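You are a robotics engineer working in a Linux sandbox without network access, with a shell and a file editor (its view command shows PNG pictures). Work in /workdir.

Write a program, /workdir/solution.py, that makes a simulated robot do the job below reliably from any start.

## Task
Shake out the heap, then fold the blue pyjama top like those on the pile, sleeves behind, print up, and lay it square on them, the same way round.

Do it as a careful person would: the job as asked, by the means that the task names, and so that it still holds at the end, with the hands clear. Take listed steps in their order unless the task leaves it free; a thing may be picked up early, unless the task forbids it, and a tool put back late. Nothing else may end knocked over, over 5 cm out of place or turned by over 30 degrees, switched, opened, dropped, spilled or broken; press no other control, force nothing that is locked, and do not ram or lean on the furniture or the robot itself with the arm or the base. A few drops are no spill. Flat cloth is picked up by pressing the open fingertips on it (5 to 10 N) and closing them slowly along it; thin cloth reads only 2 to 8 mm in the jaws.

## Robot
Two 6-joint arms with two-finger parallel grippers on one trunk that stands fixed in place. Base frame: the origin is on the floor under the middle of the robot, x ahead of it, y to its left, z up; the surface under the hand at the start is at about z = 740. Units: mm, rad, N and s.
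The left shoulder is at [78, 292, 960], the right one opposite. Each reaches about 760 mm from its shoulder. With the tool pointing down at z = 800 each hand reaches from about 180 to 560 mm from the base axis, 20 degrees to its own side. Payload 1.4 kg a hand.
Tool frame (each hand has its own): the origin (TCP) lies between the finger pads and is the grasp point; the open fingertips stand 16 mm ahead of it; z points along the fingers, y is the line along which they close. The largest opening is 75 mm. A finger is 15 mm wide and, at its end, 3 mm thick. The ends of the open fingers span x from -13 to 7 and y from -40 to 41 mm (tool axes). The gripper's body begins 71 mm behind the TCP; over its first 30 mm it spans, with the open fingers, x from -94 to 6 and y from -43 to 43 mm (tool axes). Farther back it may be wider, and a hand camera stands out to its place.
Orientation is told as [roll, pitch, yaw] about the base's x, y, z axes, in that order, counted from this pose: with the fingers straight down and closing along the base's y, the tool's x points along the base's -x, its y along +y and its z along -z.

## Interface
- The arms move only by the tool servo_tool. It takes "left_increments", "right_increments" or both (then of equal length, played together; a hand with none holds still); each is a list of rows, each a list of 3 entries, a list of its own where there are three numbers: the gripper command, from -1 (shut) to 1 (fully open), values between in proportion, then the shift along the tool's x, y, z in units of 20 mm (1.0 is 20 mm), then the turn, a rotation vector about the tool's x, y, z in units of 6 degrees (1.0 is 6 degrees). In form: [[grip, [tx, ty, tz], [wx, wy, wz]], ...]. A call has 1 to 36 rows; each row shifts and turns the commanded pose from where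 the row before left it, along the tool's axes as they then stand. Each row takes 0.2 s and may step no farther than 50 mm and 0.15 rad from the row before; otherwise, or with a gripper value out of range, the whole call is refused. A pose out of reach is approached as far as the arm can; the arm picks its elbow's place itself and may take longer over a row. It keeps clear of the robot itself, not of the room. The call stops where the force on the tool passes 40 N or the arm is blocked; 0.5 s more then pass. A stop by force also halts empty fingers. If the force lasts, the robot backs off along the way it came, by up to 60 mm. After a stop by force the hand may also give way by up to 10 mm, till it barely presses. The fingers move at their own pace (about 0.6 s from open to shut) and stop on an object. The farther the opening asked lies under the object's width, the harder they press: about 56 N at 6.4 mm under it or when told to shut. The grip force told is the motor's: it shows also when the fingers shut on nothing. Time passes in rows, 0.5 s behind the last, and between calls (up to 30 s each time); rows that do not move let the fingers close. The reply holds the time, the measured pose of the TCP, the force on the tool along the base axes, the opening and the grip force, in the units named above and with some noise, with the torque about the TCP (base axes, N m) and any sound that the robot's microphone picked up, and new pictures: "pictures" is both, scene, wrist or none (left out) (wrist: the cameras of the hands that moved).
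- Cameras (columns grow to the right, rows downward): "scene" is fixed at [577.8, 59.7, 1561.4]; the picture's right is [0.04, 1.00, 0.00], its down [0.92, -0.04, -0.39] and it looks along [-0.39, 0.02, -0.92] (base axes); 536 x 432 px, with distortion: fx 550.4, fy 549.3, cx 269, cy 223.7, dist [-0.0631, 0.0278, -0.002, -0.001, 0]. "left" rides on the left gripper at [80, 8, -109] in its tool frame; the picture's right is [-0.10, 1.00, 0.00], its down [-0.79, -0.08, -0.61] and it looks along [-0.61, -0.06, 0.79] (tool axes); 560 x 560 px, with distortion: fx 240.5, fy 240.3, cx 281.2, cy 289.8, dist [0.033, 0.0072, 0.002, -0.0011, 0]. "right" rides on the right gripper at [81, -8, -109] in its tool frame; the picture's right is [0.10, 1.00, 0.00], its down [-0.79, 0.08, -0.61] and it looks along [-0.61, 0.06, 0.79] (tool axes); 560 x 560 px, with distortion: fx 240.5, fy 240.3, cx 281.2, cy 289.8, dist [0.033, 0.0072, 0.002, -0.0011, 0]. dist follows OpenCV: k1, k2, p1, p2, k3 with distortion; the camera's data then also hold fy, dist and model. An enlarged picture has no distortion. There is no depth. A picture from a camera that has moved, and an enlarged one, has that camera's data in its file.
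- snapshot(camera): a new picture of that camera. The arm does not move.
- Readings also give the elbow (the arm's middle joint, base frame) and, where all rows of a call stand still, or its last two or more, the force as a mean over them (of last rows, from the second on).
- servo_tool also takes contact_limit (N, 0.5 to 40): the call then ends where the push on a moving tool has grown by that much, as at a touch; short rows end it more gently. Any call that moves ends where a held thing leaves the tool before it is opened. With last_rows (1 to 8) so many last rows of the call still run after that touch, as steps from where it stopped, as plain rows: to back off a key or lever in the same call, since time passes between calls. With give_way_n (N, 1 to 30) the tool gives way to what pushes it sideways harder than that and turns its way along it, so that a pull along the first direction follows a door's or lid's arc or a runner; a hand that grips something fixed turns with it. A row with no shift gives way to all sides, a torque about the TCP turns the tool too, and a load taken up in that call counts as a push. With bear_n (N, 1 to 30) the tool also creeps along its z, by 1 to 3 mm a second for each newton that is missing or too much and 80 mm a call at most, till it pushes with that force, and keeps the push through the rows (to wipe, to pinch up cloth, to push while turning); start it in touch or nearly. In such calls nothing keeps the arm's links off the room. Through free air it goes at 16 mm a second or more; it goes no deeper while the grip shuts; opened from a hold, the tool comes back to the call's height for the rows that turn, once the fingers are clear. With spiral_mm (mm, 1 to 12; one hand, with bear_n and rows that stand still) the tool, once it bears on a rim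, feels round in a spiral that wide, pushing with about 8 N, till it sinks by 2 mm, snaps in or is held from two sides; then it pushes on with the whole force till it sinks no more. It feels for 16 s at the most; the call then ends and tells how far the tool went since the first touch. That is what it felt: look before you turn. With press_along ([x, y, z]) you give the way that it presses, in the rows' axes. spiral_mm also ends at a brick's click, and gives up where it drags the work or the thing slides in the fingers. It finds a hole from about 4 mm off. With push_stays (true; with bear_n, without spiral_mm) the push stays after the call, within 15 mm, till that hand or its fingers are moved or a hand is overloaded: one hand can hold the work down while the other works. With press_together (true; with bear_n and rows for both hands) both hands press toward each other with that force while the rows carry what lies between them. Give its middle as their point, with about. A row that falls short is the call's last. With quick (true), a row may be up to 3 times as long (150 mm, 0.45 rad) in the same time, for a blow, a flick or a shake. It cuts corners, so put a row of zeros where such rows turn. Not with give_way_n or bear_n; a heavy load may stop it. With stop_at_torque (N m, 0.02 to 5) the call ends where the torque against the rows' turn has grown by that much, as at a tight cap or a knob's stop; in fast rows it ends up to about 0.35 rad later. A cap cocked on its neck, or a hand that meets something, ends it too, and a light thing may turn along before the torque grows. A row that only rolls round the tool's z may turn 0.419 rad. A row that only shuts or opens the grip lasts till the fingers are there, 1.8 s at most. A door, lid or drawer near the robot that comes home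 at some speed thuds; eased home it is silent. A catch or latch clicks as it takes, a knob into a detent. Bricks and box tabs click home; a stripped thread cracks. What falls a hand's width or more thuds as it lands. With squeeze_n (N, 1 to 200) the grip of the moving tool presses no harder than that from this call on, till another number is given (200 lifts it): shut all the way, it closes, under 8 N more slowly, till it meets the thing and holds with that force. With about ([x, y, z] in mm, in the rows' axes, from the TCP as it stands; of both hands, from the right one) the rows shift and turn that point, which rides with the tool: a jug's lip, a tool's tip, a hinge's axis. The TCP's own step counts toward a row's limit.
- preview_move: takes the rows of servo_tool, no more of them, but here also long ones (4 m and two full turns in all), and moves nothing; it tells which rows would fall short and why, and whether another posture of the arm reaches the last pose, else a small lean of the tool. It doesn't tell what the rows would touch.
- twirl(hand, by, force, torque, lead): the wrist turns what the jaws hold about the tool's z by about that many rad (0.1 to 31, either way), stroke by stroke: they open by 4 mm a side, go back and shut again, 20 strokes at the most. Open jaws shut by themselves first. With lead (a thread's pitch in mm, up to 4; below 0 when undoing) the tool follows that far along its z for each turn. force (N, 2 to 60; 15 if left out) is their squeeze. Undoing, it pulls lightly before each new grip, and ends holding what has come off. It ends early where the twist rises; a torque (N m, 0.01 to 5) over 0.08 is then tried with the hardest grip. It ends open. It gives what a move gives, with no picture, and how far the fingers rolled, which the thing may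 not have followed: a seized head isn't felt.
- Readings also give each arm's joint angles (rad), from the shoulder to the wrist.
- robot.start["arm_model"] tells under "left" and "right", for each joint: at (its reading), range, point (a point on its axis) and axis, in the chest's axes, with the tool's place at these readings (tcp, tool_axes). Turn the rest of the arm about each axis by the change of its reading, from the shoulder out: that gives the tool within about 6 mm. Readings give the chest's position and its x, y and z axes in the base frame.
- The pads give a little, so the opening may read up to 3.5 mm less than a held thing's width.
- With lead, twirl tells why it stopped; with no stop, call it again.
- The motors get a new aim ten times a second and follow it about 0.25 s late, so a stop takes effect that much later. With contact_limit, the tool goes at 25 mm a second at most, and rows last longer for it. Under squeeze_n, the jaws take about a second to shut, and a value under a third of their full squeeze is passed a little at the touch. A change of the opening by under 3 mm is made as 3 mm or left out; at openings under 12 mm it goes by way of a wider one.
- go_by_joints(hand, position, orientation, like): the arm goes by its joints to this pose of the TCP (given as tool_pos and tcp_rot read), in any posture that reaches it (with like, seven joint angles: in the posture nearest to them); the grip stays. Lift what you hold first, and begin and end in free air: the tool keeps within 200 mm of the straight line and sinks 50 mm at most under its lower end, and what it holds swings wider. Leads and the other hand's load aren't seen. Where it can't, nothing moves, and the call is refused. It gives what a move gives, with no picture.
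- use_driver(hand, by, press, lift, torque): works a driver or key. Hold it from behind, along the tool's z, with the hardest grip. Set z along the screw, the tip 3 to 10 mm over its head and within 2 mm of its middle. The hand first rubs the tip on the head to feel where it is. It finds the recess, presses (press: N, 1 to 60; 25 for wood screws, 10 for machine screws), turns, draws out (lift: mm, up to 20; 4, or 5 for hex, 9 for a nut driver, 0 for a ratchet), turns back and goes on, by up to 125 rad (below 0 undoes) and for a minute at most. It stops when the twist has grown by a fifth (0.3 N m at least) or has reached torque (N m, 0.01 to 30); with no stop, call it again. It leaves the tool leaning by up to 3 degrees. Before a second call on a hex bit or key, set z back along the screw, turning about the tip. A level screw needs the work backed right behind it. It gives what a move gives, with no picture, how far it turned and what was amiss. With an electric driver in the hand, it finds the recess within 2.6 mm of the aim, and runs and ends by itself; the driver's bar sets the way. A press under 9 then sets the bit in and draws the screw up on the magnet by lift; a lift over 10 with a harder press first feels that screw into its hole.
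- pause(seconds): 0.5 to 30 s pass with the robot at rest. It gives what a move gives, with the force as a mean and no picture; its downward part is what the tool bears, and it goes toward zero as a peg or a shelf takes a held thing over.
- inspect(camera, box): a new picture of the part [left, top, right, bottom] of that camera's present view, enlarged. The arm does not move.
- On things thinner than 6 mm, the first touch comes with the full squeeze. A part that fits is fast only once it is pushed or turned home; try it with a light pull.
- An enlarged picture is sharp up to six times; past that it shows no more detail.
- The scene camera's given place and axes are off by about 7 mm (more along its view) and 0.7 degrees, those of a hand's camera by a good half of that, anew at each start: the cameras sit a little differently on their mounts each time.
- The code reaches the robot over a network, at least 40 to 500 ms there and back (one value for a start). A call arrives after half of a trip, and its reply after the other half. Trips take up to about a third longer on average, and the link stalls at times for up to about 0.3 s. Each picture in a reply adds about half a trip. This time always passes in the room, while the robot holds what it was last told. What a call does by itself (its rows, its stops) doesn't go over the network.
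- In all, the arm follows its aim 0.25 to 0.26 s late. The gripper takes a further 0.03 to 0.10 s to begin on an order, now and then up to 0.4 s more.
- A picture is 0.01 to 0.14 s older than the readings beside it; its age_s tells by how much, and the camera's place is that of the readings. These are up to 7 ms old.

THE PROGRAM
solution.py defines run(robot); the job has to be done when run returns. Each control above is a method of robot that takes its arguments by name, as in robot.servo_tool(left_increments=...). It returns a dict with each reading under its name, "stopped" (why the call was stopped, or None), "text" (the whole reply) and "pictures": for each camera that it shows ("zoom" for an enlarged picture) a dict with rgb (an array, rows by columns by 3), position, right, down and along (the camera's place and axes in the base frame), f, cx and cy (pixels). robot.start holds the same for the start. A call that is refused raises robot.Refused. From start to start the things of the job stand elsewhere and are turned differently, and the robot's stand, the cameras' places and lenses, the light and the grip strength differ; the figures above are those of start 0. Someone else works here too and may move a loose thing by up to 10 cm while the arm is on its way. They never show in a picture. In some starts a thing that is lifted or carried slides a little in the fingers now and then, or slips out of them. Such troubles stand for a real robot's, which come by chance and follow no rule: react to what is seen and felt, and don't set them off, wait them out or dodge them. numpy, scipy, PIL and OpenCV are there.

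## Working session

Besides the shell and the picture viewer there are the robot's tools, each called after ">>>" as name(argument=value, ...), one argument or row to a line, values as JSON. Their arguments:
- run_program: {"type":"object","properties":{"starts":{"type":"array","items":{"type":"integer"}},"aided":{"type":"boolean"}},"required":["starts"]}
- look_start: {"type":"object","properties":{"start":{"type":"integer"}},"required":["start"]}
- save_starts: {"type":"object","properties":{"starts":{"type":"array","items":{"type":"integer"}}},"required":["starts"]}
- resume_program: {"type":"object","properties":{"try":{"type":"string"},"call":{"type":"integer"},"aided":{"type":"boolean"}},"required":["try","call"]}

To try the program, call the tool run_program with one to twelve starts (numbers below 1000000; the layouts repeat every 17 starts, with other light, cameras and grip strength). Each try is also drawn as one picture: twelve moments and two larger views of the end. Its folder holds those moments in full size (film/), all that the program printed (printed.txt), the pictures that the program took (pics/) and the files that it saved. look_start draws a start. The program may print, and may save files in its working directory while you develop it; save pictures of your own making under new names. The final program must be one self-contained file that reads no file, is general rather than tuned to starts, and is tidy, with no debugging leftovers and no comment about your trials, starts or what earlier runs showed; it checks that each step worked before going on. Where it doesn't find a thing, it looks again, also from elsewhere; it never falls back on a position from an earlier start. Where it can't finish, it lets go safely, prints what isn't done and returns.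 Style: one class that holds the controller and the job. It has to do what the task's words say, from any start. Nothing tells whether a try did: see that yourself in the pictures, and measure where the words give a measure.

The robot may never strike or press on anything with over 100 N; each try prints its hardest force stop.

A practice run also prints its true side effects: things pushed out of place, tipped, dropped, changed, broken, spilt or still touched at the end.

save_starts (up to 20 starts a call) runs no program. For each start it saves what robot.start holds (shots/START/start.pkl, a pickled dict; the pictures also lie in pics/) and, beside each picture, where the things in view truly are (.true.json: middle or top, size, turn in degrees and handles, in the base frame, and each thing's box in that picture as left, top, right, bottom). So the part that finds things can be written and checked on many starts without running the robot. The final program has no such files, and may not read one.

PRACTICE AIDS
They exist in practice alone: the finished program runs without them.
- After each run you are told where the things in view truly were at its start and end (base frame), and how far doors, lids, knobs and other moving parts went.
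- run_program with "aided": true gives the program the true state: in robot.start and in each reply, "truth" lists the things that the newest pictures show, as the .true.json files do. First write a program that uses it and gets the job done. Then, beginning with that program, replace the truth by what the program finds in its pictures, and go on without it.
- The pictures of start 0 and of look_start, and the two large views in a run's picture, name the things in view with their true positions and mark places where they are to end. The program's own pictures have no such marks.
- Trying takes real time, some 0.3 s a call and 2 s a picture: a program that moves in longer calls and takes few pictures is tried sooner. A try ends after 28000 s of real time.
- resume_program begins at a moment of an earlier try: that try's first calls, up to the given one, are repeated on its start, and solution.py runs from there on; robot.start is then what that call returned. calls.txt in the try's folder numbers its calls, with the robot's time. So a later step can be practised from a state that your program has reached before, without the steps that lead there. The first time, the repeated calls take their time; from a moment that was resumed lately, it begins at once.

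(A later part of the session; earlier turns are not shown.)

```bash
cd /workdir; cat dev/fake.py dev/st.py dev/show.py dev/off.py; ls runs | tail -15; ls runs/021_start5; cat runs/021_start5/log.txt | head -80
```

```text
"""dry run of solution.py against a kinematic stand-in with recorded pictures (catches crashes only)"""
import sys, os, pickle, numpy as np
from scipy.spatial.transform import Rotation as Rot
N=int(sys.argv[1]); d=f'/workdir/tmp/dry_start{N}'; os.makedirs(d,exist_ok=True); os.chdir(d)
G={}; exec(compile(open('/workdir/solution.py').read(),'solution.py','exec'),G)
import cv2
st=pickle.load(open(f'/workdir/shots/{N%17}/start.pkl','rb')); R0=np.diag([-1.,1,-1])
class Fake:
    class Refused(Exception): pass
    def __init__(s):
        s.start=st; s.p={h:(np.array(st[h+'_tool_pos']),Rot.from_euler('xyz',st[h+'_tcp_rot']).as_matrix()@R0) for h in ('left','right')}; s.t=0; s.g=dict(left=75,right=75)
    def rep(s,cams=()):
        r=dict(st,text='',stopped=None,t=s.t,pictures={c:st['pictures'][c] for c in cams},truth=list(PILE))
        for h,(p,R) in s.p.items(): r[h+'_tool_pos']=p.tolist(); r[h+'_tcp_rot']=Rot.from_matrix(R@R0).as_euler('xyz').tolist(); r[h+'_finger_gap']=max(3,s.g[h])
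        return r
    def servo_tool(s,pictures=None,quick=False,**k):
        for h in s.p:
            rows=k.get(h+'_increments')
            if not rows: continue
            assert len(rows)<=36; p,R=s.p[h]
            for g,t,w in rows:
                assert np.linalg.norm(t)*20<=(150 if quick else 50) and np.linalg.norm(w)*np.radians(6)<=(.45 if quick else .15),(t,w)
                p=p+R@np.array(t)*20; R=R@Rot.from_rotvec(np.array(w)*np.radians(6)).as_matrix(); s.g[h]=(g+1)*37.5
                q=G['joints_for'](h,(p,R))
                if q is None or (q<G['JOINT_MIN']).any() or (q>G['JOINT_MAX']).any(): print('ROW OUT',s.t,h,p.round(),None if q is None else q.round(2))
            s.p[h]=p,R; n=len(rows)
        s.t+=n*.2+.5
        return s.rep(dict(both=('scene','left','right'),wrist=('left','right'),scene=('scene',)).get(pictures,()))
    def snapshot(s,camera): return s.rep([camera])
def sil(self,views,g,z):
    P=g.points(z); x,y=P[...,0],P[...,1]+10; self.k=getattr(self,'k',0)+1
    if self.k==1: return ((x-450+y-80)/90)**2+((x-450-y+80)/160)**2<1
    if self.k==2: return (x>350)&(x<560)&(abs(y)<150)
    a,b=np.meshgrid(g.s,g.t,indexing='ij'); shirt=((a>np.maximum(0.53*(abs(b)-53),0))&(a<428)&(abs(b)<153))|((a>90)&(a<180)&(abs(b)<220))
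    return shirt if self.k==3 else shirt&(a<228) if z==748 else shirt&(abs(b)<93)
T=G['TopFolder']; T.silhouette=sil; T.calibrate=lambda s,v:None; T.locate=lambda s,v:v; T.find_lines=lambda s,v:v; T.outline_shift=lambda s,*a:(np.zeros(2),1.)
f=Fake(); P=dict(zip(range(17),[(519,-519,-94),(-82,-829,-107),(49,-592,-162),(375,-511,-121),(423,-600,-116),(341,-684,-100),(440,-460,-86),(52,-578,-103),(491,-574,-64),(800,-260,-50),(543,-655,-90),(456,-610,-63),(498,-571,-90),(501,-613,-68),(480,-676,-114),(409,-653,-103),(3,-598,-129)]))[N%17]; PILE=[dict(name='orange',centre=P[:2],yaw=P[2])]
E=G['Exp']; old=E.draw_pile; old2=E.push_plan
def draw(s,Q,goal): r=old(s,Q,goal); PILE[0]=dict(PILE[0],centre=list(goal.origin),yaw=goal.heading-90); return r
def plan(s,Q,home): r=old2(s,Q,home); PILE[0]=dict(PILE[0],centre=list(r[1].origin),yaw=r[1].heading-90); return r
E.draw_pile=draw; E.push_plan=plan
G['run'](f); print(N,'ok t',round(f.t))
exec(open('/workdir/dev/off.py').read())
# usage: st.py run 'starts|*' 'name[:i],...' [res] [cols]   (i = index among the dumps of that name)
run=sys.argv[1]; starts=sys.argv[2].split(',') if sys.argv[2]!='*' else sorted([d.split('start')[1] for d in glob.glob(f'runs/{run}_start*')],key=lambda k:int(k.split('_')[0])); names=sys.argv[3].split(','); res=float(sys.argv[4]) if len(sys.argv)>4 else 2
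ims=[]
for k in starts:
    for n in names:
        n,_,i=n.partition(':'); fs=sorted(glob.glob(f'runs/{run}_start{k}/[0-9]*_{n}.pkl'))
        if i: fs=fs[int(i):][:1]
        if not fs: ims.append(np.zeros((10,10,3),np.uint8)); continue
        for f in fs:
            s,d=revive(f); F=Frame(*d['frame']); sr,tr,z,k_=((-70,300),(-185,185),785 if n=='pile' else 800,.711) if n in('end','pile') else ((200,720),(-260,260),744,1) if n=='flap' else ((-146,374),(-260,260),750,1) if n=='hem' else ((-50,470),(-260,260),744,1)
            g=Frame(F.origin,F.heading,sr,tr,res*k_); P=g.points(z); acc=0; W=0
            for v in d['views']:
                u,w=s.project(v,P); ok=cv2.remap((~s.colours(v)[2]).astype(np.uint8),u,w,cv2.INTER_NEAREST)*1e9/np.linalg.norm(P-v['position'],axis=-1)**3; ok=(ok/10)**16+1e-60*(u>0)
                acc=acc+cv2.remap(v['rgb'],u,w,cv2.INTER_CUBIC)*ok[...,None]; W=W+ok
            im=((acc/np.maximum(W,1e-90)[...,None]).clip(0,2)**0.8*235).clip(0,255).astype(np.uint8)
            c=lambda a,b:(int((b-tr[0])/g.cell),int((a-sr[0])/g.cell))
            if n!='flap': cv2.rectangle(im,c(0,-95),c(229,95),(255,60,60),1)
            ims.append(label(im[::-1,::-1],f'{k} {os.path.basename(f)[:-4]}'))
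save('tmp/a.png',grid(ims,int(sys.argv[5]) if len(sys.argv)>5 else 6))
import sys; sys.path.insert(0,'dev')
from vis import *
# usage: show.py cols height pattern[:slice] ...
cols,h=int(sys.argv[1]),int(sys.argv[2]); sel=[]
for a in sys.argv[3:]:
    pat,_,sl=a.partition('@'); fs=sorted(glob.glob('runs/'+pat))
    if sl: fs=eval('np.atleast_1d(np.array(fs)[%s])'%sl)
    sel+=list(fs)
save('tmp/a.png',grid([label(cv2.imread(f)[...,::-1],f[9:].replace('/pics','').replace('.png','').replace('start','')) for f in sel],cols,h=h))
import sys, glob, pickle, time, os; sys.path.insert(0,'/workdir/dev')
from vis import grid, label, save
src=''.join(open(f).read() for f in sorted(glob.glob('/workdir/dev/[a-y]_*.py'))); exec(compile(src,'core','exec'))
np.set_printoptions(precision=1, suppress=True, linewidth=200)
def revive(path):
    d=pickle.load(open(glob.glob(path)[0],'rb')); s=TopFolder.__new__(TopFolder); s.seat_error={h:np.zeros(3) for h in HANDS}; s.__dict__.update(d['state']); return s,d
def plane(box,res,z):
    X,Y=np.meshgrid(np.arange(box[1],box[0],-res),np.arange(box[3],box[2],-res),indexing='ij'); return np.stack([X,Y,np.full(X.shape,z)],-1).astype(float)
def mosaic(s,views,box,res,z=740):
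    P=plane(box,res,z); acc=np.zeros(P.shape); W=np.zeros(P.shape[:2])
    for v in views:
        u,w=s.project(v,P); im=cv2.remap(v['rgb'],u,w,cv2.INTER_LINEAR)*190
        ok=cv2.erode(((v['rgb'].max(-1)>0.36)|(v['rgb'].max(-1)>1.5*v['rgb'].min(-1)+0.02)).astype(np.uint8),np.ones((5,5)))
        ok=cv2.remap(ok,u,w,cv2.INTER_NEAREST)*1e9/np.linalg.norm(P-v['position'],axis=-1)**3
        acc+=im*ok[...,None]; W+=ok
    return (acc/np.maximum(W,1e-6)[...,None]).clip(0,255).astype(np.uint8)

def u8(v): return (v['rgb']*190).clip(0,255).astype(np.uint8)
def top(s,v,box,res,z=742): return cv2.remap(u8(v),*s.project(v,plane(box,res,z)),cv2.INTER_LINEAR)
def px(p,box,res): return (int(round((box[3]-p[1])/res)),int(round((box[1]-p[0])/res)))
020_start5
020_start6
020_start8
021_start11
021_start13
021_start14
021_start15
021_start20
021_start22
021_start28
021_start3
021_start4
021_start5
021_start6
021_start8
01_flap.pkl
02_flat.pkl
03_pile.pkl
04_strip.pkl
05_end.pkl
calls.txt
film
film.png
log.txt
pics
printed.txt
solution.py
5 {'linset': 10, 'lturn': -40, 'hin': (4, 20), 'D': -42, 'hem': (380, 180), 'far': 320, 'swing': (200, 2), 'H': 450, 'down': ((0.1, 0.16), (0.3, 0.35), (0.5, 0.54), (0.7, 0.72), (0.88, 0.89), (1, 1)), 'T': 92, 'sin': 16, 'hemin': 14, 'lopen': 36, 'force': 5.5, 'E': -42, 'strip': (510, 70), 'hr': 170, 'pull': 6, 'taut': 10, 'over': 15, 'flat': 15, 'etilt': 30, 'ez': 10, 'rstep': 25, 'ropen': 25, 'keep': 0.5, 'L': 222, 'tside': 20, 'topen': 45, 'pt': 30, 'plan': 'J', 'lower': 205, 'mside': 20, 'mclose': 90, 'linemid': (430, 100), 'pile': (480, -190), 'PE': -50, 'moon': 10}
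t 2.9 real 4  | l [ 389  271 1030] e[ 0 -2 -8] F[-4  0 -4] g74.9 | r [ 385 -357 1030] e[ 0  0 -7] F[-1  0 -2] g74.9
t 6.8 real 9  | l [ 371   82 1060] e[-3  4 -1] F[-2  3 -3] g74.9 | r [ 244 -562 1060] e[ 3 -2 -5] F[ 1  0 -3] g74.9
t 10.3 real 13  | l [ 259  207 1110] e[ 3 -3  2] F[ 4 -1  5] g74.9 | r [ 259 -207 1110] e[ 0  0 -1] F[3 1 1] g74.9
gap 44.93765202464262 closing [-37, -3]
t 16.7 real 29  | l [378 165 880] e[0 1 5] F[ 2 -1  1] g35.1 | r [478 -22 880] e[-4 -5  3] F[-4 -3  0] g35.1
shift left [-12.  10.] [-12.4   7.9] 0.92
shift right [6. 2.] [5.9 2.1] 0.98
t 19.1 real 37  | l [366 176 782] e[1 3 6] F[ 0 -1  1] g35.1 | r [486 -22 782] e[ 1  3 10] F[0 0 2] g35.1
t 20.7 real 50  | l [365 174 748] e[ 2  2 11] F[-2  0  9] g34.8 | r [485 -25 748] e[ 2  5 13] F[0 0 2] g35.1
t 22.9 real 75  | l [365 174 750] e[ 8  1 10] F[-3  0  6] g2.1 | r [485 -25 739] e[ 9  8 19] F[-4 -2  4] g2.1
held {'left': array([-12.4,   7.9]), 'right': array([5.9, 2.1])}
t 24.3 real 91  | l [365 174 870] e[ 0  4 -8] F[-1  2 -2] g2.1 | r [485 -25 859] e[ -2   1 -12] F[ 6  3 -2] g2.1
t 27.9 real 130  | l [ 440  168 1017] e[ 0 -3 -4] F[ 0  0 -2] g2.1 | r [ 440 -188 1017] e[ 3  5 -4] F[3 1 1] g2.1
t 29.4 real 144  | l [ 429  203 1107] e[ 3 -5 -9] F[ 0 -2 -3] g2.1 | r [ 429 -223 1107] e[ 2  2 -7] F[-2  1 -4] g2.1
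width 420 412.5554820832975
t 30.6 real 153  | l [ 429  223 1107] e[ 5 -7 -3] F[ 3 -2  2] g2.1 | r [ 429 -243 1107] e[ 4  4 -4] F[2 1 0] g2.1
width 460 448.34265403176613
t 31.8 real 163  | l [ 429  243 1107] e[ 3 -9 -1] F[ 4 -2  3] g2.1 | r [ 429 -263 1107] e[ 3  8 -2] F[4 2 2] g2.1
width 500 481.5134299959116
t 33.4 real 174  | l [ 429  243 1107] e[-1 -7  1] F[-3 -2 -4] g2.1 | r [ 429 -263 1107] e[4 8 3] F[-4  1 -4] g2.1
t 37.5 real 210  | l [331 237 771] e[ 8 -6  8] F[2 0 1] g2.1 | r [ 331 -257  771] e[6 6 5] F[-1  1  3] g2.1
t 38.7 real 222  | l [331 237 771] e[ 5 -3  7] F[-2  2  2] g29.9 | r [ 331 -257  771] e[4 3 4] F[ 2 -1  1] g30.2
t 40.0 real 226  | l [333 236 842] e[-3  0 -1] F[ 0  1 -3] g29.9 | r [ 333 -256  842] e[-1  1 -2] F[-2  0 -2] g30.2
t 42.6 real 231  | l [ 246  152 1110] e[ 3 -5 -4] F[ 1  2 -2] g29.9 | r [ 241 -165 1110] e[ 1  2 -1] F[ 1 -1 -2] g30.2
   T {'name': 'blue pyjama top', 'centre': [414.0, -31.0, 748.0], 'corners': [[589.0, -202.0, 742.0], [571.0, 117.0, 754.0], [353.0, 211.0, 743.0], [325.0, -252.0, 760.0]], 'top_z': 770.0, 'own_corners': [[565.0, 82.0, 742.0], [589.0, -202.0, 742.0], [343.0, -246.0, 749.0], [361.0, 193.0, 750.0]], 'lies_open': 0.65, 'neck': [415.0, -34.0, 746.0]}
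hem [array([576.,  96.]), array([ 580., -164.])] 260.0307674103201
t 46.6 real 236  | l [568  88 829] e[ 0 -1  5] F[-8  2 -2] g35.1 | r [ 572 -175  829] e[-5  2  6] F[-7 -1  0] g35.1
shift left [3. 8.] [2.6 8.1] 0.96
shift right [16.  4.] [7.4 2.5] 0.94
t 48.6 real 241  | l [566  97 781] e[-4 -1  1] F[ 4 -2  1] g35.1 | r [ 574 -173  781] e[ 3  3 12] F[0 0 1] g35.1
t 50.2 real 253  | l [568  97 747] e[ 1 -4 17] F[-7  1  3] g35.1 | r [ 572 -175  747] e[ 3  4 12] F[-2  1  1] g35.1
t 53.0 real 277  | l [568  97 739] e[ 9 -9 24] F[ 2 -1  5] g3.4 | r [ 572 -175  735] e[ 9  7 22] F[-2  0  5] g3.1
held {'left': array([2.6, 8.1]), 'right': array([7.4, 2.5])}
t 56.0 real 315  | l [ 427  117 1156] e[ 5 -3 -9] F[-2  2 -5] g3.4 | r [ 427 -137 1156] e[  4   0 -13] F[-3 -3 -6] g3.1
t 57.4 real 329  | l [ 386  127 1225] e[ 3 -6 -8] F[ 0  0 -4] g3.1 | r [ 386 -147 1225] e[ 4  4 -9] F[ 1  1 -1] g3.1
width 270.0307674103201 259.3706965305741
t 59.1 real 340  | l [ 386  127 1225] e[-3  0 12] F[-4  3 -8] g3.1 | r [ 386 -147 1225] e[ 1  5 -2] F[-4 -2 -8] g3.1
B tilt/closing {'left': [(60, 69), (72, 64), (89, 64), (72, 59), (50, 54), (34, 46), (26, 42), (22, 41), (15, 39)], 'right': [(54, 98), (52, 90), (55, 89), (50, 83), (39, 73), (30, 64), (23, 60), (39, 83), (15, 60)]} gap 124
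t 61.6 real 357  | l [ 545  205 1213] e[-8 -8 -2] F[ 1 -2  3] g3.1 | r [ 365   -4 1214] e[ 3  0 -1] F[ 0  0 -2] g3.1
rows 10 8
t 64.6 real 379  | l [473 275 771] e[-2 -6  5] F[-1 -1  2] g3.1 | r [294  70 770] e[13  2  7] F[-3 -6  2] g2.9
t 65.8 real 387  | l [473 275 771] e[-1 -4  5] F[-1 -1  2] g25.0 | r [294  70 770] e[11 -1  6] F[-2 -4  2] g24.7
t 67.2 real 396  | l [473 275 841] e[-1 -4 -9] F[ 0  0 -2] g25.0 | r [299  70 842] e[2 1 2] F[-6 -5  0] g24.7
t 70.2 real 401  | l [ 324  153 1110] e[ 0 -2 -5] F[ 1  0 -1] g25.0 | r [ 334 -118 1110] e[ 1  2 -4] F[ 0  1 -3] g24.7
   T {'name': 'blue pyjama top', 'centre': [505.0, 78.0, 748.0], 'corners': [[434.0, -167.0, 753.0], [709.0, 133.0, 754.0], [490.0, 298.0, 750.0], [281.0, 64.0, 758.0]], 'top_z': 782.0, 'own_corners': [[477.0, 268.0, 753.0], [312.0, 60.0, 746.0], [442.0, -153.0, 754.0], [675.0, 111.0, 762.0]], 'lies_open': 0.67, 'neck': [544.0, 34.0, 742.0]}
fit [ 26.2 -17.2   1.2] res [  8   4   8   4   7   4   4   3   3   3   1   3  -1   2   1   2  -1   1  -3   0  -3   0  -6  -4  24  24  24  21  21  20  20  21  21  21  20  20  69  80  93 106 112 116 102  93  84  75  66  57]
line {'right': np.float64(125.7112168320358), 'left': np.float64(391.9879162251698)}
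line tilt/closing {'left': [(7, 49)], 'right': [(18, 52)]} gap 46
t 74.1 real 406  | l [331 115 830] e[1 3 4] F[-1  1  2] g35.9 | r [530 -60 830] e[-1  2  6] F[0 2 1] g35.9
shift left [-16.  -1.] [-13.6  -4.3] 0.97
shift right [ 14. -11.] [ 6.5 -6.1] 0.99
t 76.1 real 407  | l [316 109 782] e[0 3 2] F[-2  2  1] g35.9 | r [533 -64 782] e[ 3  4 10] F[0 0 2] g35.9
t 77.8 real 416  | l [316 107 748] e[ 0  0 15] F[-1  3  9] g35.9 | r [531 -66 748] e[ 4  4 13] F[-3 -2  2] g35.9
t 79.3 real 429  | l [316 107 753] e[ 0  0 10] F[-3  2  6] g2.1 | r [531 -66 738] e[ 6  5 22] F[-7 -3  5] g2.9
held {'left': array([-13.6,  -4.3]), 'right': array([ 6.5, -6.1])}
t 82.2 real 451  | l [ 350  146 1097] e[-1 -4 -8] F[-4  1 -6] g2.1 | r [ 552  -39 1093] e[ -1  -3 -20] F[ 2  1 -3] g2.6
t 83.8 real 460  | l [ 339  101 1102] e[-2 -2  2] F[-2  2 -5] g2.1 | r [ 541  -91 1099] e[ 1  1 -8] F[5 2 2] g2.6
width 276.276699393134 276.5656494542892
rev tilt/closing {'left': [(25, 53), (28, 53), (34, 53), (36, 53), (30, 52), (26, 52), (26, 52)], 'right': [(36, 55), (42, 56), (57, 58), (50, 57), (33, 57), (27, 57), (26, 56)]} gap 44
t 90.0 real 498  | l [346 101 765] e[ 2 -1  7] F[1 0 3] g2.1 | r [552 -86 765] e[0 5 2] F[-2  0  0] g2.6
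t 91.3 real 504  | l [346 101 765] e[ 2 -1  7] F[0 0 1] g25.0 | r [552 -86 765] e[1 4 3] F[-1  1  0] g24.7
t 92.5 real 510  | l [336  93 792] e[-2  4 -6] F[ 0  1 -4] g25.0 | r [544 -96 792] e[ 3  2 -6] F[ 9  3 -4] g24.7
t 94.2 real 513  | l [317 118 864] e[-1  1 -5] F[ 2 -1 -2] g25.0 | r [ 567 -112  864] e[5 0 8] F[-5 -2  0] g24.7
t 96.8 real 514  | l [ 290  300 1090] e[ 1 -4 -3] F[ 0 -1 -3] g25.0
t 101.0 real 517  | r [ 338 -682  848] e[ 3 -4  6] F[-3  3  0] g74.9
t 102.4 real 518  | r [ 338 -682  803] e[ 3 -4 10] F[0 0 1] g74.9
t 104.0 real 520  | r [ 338 -682  764] e[ 5 -6 29] F[-2  1  7] g74.9
t 110.2 real 528  | r [ 427 -216  764] e[ 25 -18  25] F[ 4 -5 12] g74.6
t 111.6 real 530  | r [ 408 -204  764] e[ 32 -16  25] F[ 5 -4 12] g74.9
t 113.6 real 533  | r [ 441 -220  859] e[ -3  -3 -10] F[-1  0 -2] g74.9
drawn True
t 115.7 real 536  | r [ 303 -246 1060] e[ 2 -3 -6] F[ 0  0 -1] g74.9
   T {'name': 'blue pyjama top', 'centre': [520.0, 34.0, 754.0], 'corners': [[594.0, -107.0, 752.0], [703.0, -22.0, 752.0], [434.0, 191.0, 760.0], [336.0, 58.0, 750.0]], 'top_z': 785.0, 'own_corners': [[483.0, 120.0, 748.0], [370.0, 46.0, 754.0], [576.0, -15.0, 757.0], [551.0, -47.0, 743.0]], 'lies_open': 0.36, 'neck': [641.0, -33.0, 745.0]}
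   T {'name': 'folded orange pyjama top', 'centre': [443.0, -221.0, 771.0], 'size': [189.0, 229.0, 21.0], 'yaw': -94.0, 'tilt': 0, 'foot_top_z': [761.0, 782.0]}
   T {'name': 'folded green pyjama top', 'centre': [441.0, -222.0, 750.0], 'size': [189.0, 229.0, 21.0], 'yaw': -97.0, 'tilt': 0, 'foot_top_z': [738.0, 762.0]}
t 117.7 real 538  | l [ 299  174 1110] e[2 2 0] F[-1  0 -3] g25.0 | r [ 321 -103 1110] e[-4 -1  2] F[-3 -3 -4] g74.9
   T {'name': 'blue pyjama top', 'centre': [520.0, 34.0, 754.0], 'corners': [[594.0, -107.0, 752.0], [703.0, -22.0, 752.0], [434.0, 191.0, 760.0], [336.0, 58.0, 750.0]], 'top_z': 785.0, 'own_corners': [[483.0, 120.0, 748.0], [370.0, 46.0, 754.0], [576.0, -15.0, 757.0], [551.0, -47.0, 743.0]], 'lies_open': 0.36, 'neck': [641.0, -33.0, 745.0]}
strip top 26.539716363292232 end 365.1310190240913 width -77.70401699315667 63.103265024097944
mid tilt/closing {'left': [(36, -26)], 'right': [(31, 137)]} gap 44
```

```bash
cd /workdir; export OMP_NUM_THREADS=1; python3 dev/st.py 021 '22,28,8,13,4,6' 'flap,flat,hem,end' 2 8; ls runs/021_start22; cat runs/021_start22/printed.txt | tail; tail -30 runs/021_start22/log.txt
```

```text
01_flap.pkl
02_flat.pkl
03_pile.pkl
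04_hem.pkl
05_end.pkl
calls.txt
film
film.png
log.txt
pics
printed.txt
solution.py
   T {'name': 'blue pyjama top', 'centre': [517.0, 123.0, 750.0], 'corners': [[328.0, 10.0, 752.0], [703.0, 102.0, 753.0], [657.0, 272.0, 744.0], [313.0, 56.0, 742.0]], 'top_z': 782.0, 'own_corners': [[693.0, 133.0, 741.0], [477.0, 12.0, 741.0], [334.0, 19.0, 746.0], [678.0, 223.0, 751.0]], 'lies_open': 0.52, 'neck': [556.0, 37.0, 758.0]}
   T {'name': 'folded orange pyjama top', 'centre': [494.0, -224.0, 771.0], 'size': [189.0, 229.0, 21.0], 'yaw': -147.0, 'tilt': 0, 'foot_top_z': [761.0, 782.0]}
   T {'name': 'folded green pyjama top', 'centre': [492.0, -220.0, 750.0], 'size': [189.0, 229.0, 21.0], 'yaw': -150.0, 'tilt': 0, 'foot_top_z': [738.0, 762.0]}
t 126.3 real 574  | l [ 283  219 1110] e[1 1 0] F[-3  1 -6] g25.0 | r [ 336  -46 1110] e[ 1 -2  1] F[-1 -2 -2] g74.9
   T {'name': 'blue pyjama top', 'centre': [517.0, 123.0, 750.0], 'corners': [[328.0, 10.0, 752.0], [703.0, 102.0, 753.0], [657.0, 272.0, 744.0], [313.0, 56.0, 742.0]], 'top_z': 782.0, 'own_corners': [[693.0, 133.0, 741.0], [477.0, 12.0, 741.0], [334.0, 19.0, 746.0], [678.0, 223.0, 751.0]], 'lies_open': 0.52, 'neck': [556.0, 37.0, 758.0]}
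t 128.2 real 577  | l [ 303  210 1110] e[-3  1 -2] F[-3  1 -4] g25.0 | r [ 350  -50 1110] e[0 1 1] F[-4 -4 -5] g74.9
moon [array([216. ,  14.3]), array([214.3,  15.1])]
packet [  14.1 -203.2] [242.4 212.3]
line {'right': np.float64(54.48347869611255), 'left': np.float64(217.28767743387695)}
line tilt/closing {'left': [(18, 31)], 'right': [(18, -152)]} gap 45
t 132.2 real 581  | l [393 151 830] e[3 2 7] F[1 0 1] g43.7 | r [482  -3 830] e[0 1 7] F[-4 -2 -1] g44.1
shift left [-6. 12.] [-3.   6.2] 0.96
shift right [1. 2.] [1.3 1.5] 0.98
t 134.3 real 585  | l [388 162 782] e[ 1 -2  6] F[ 0 -1  2] g43.7 | r [486  -5 782] e[1 3 9] F[-1  0  2] g44.1
t 136.0 real 591  | l [387 163 748] e[ 2 -2 13] F[-1  0  8] g43.7 | r [485  -7 748] e[ 4  4 12] F[-1  0  3] g44.1
t 142.2 real 632  | l [387 163 747] e[ 7 -4 14] F[-1  0  8] g3.9 | r [485  -7 732] e[13 10 27] F[1 0 7] g6.6
held {'left': array([-3. ,  6.2]), 'right': array([1.3, 1.5])}
t 145.4 real 653  | l [ 422  173 1097] e[1 1 1] F[-6  4 -8] g3.9 | r [ 509   13 1093] e[  2   0 -13] F[-4 -3 -5] g6.2
t 148.3 real 669  | l [ 352 -172 1141] e[1 1 3] F[-3  5 -5] g3.9 | r [ 446 -327 1144] e[ 4  3 -3] F[3 1 3] g6.2
width 168.8041987377644 169.05512002139906
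rev tilt/closing {'left': [(50, 39), (46, 46), (43, 46), (43, 46), (34, 41), (33, 40), (33, 40)], 'right': [(27, -150), (29, -150), (33, -150), (36, -151), (33, -161), (28, -165), (27, -166)]} gap 42
t 154.6 real 712  | l [ 362 -172  814] e[1 2 6] F[-4  8  0] g3.9 | r [ 461 -327  814] e[4 4 8] F[1 1 3] g6.2
t 156.0 real 719  | l [ 362 -172  814] e[1 1 7] F[-2  6  1] g25.0 | r [ 461 -327  814] e[4 4 7] F[-1  1  2] g25.4
t 157.3 real 723  | l [ 348 -168  840] e[-2  2 -8] F[  5 -10   0] g25.0 | r [ 454 -338  841] e[-5  4 -9] F[ 1  2 -3] g25.4
t 158.7 real 727  | l [ 335 -142  914] e[ -1  -2 -10] F[ 4 -7 -1] g25.0 | r [ 472 -358  913] e[-1  0 -1] F[-7  0 -2] g25.4
t 162.8 real 729  | l [ 290  300 1090] e[ 5 -2  1] F[ 2 -1  2] g25.0
t 166.4 real 732  | r [ 366 -246 1060] e[ 2  1 -6] F[ 4 -1  2] g25.4
   T {'name': 'blue pyjama top', 'centre': [477.0, -200.0, 798.0], 'corners': [[472.0, -345.0, 800.0], [616.0, -287.0, 778.0], [509.0, -91.0, 804.0], [357.0, -165.0, 788.0]], 'top_z': 834.0, 'own_corners': [[517.0, -317.0, 783.0], [466.0, -297.0, 799.0], [506.0, -166.0, 813.0], [439.0, -182.0, 787.0]], 'lies_open': 0.29, 'neck': [525.0, -279.0, 805.0]}
   T {'name': 'folded orange pyjama top', 'centre': [494.0, -224.0, 771.0], 'size': [189.0, 229.0, 21.0], 'yaw': -147.0, 'tilt': 0, 'foot_top_z': [761.0, 782.0]}
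SCORE corners [[89, -84], [119, 68], [-103, 85], [-124, -83]] neck [63. -4.] top 834.0 own [[91, -31], [46, -63], [-42, 42], [-65, -23]]
```

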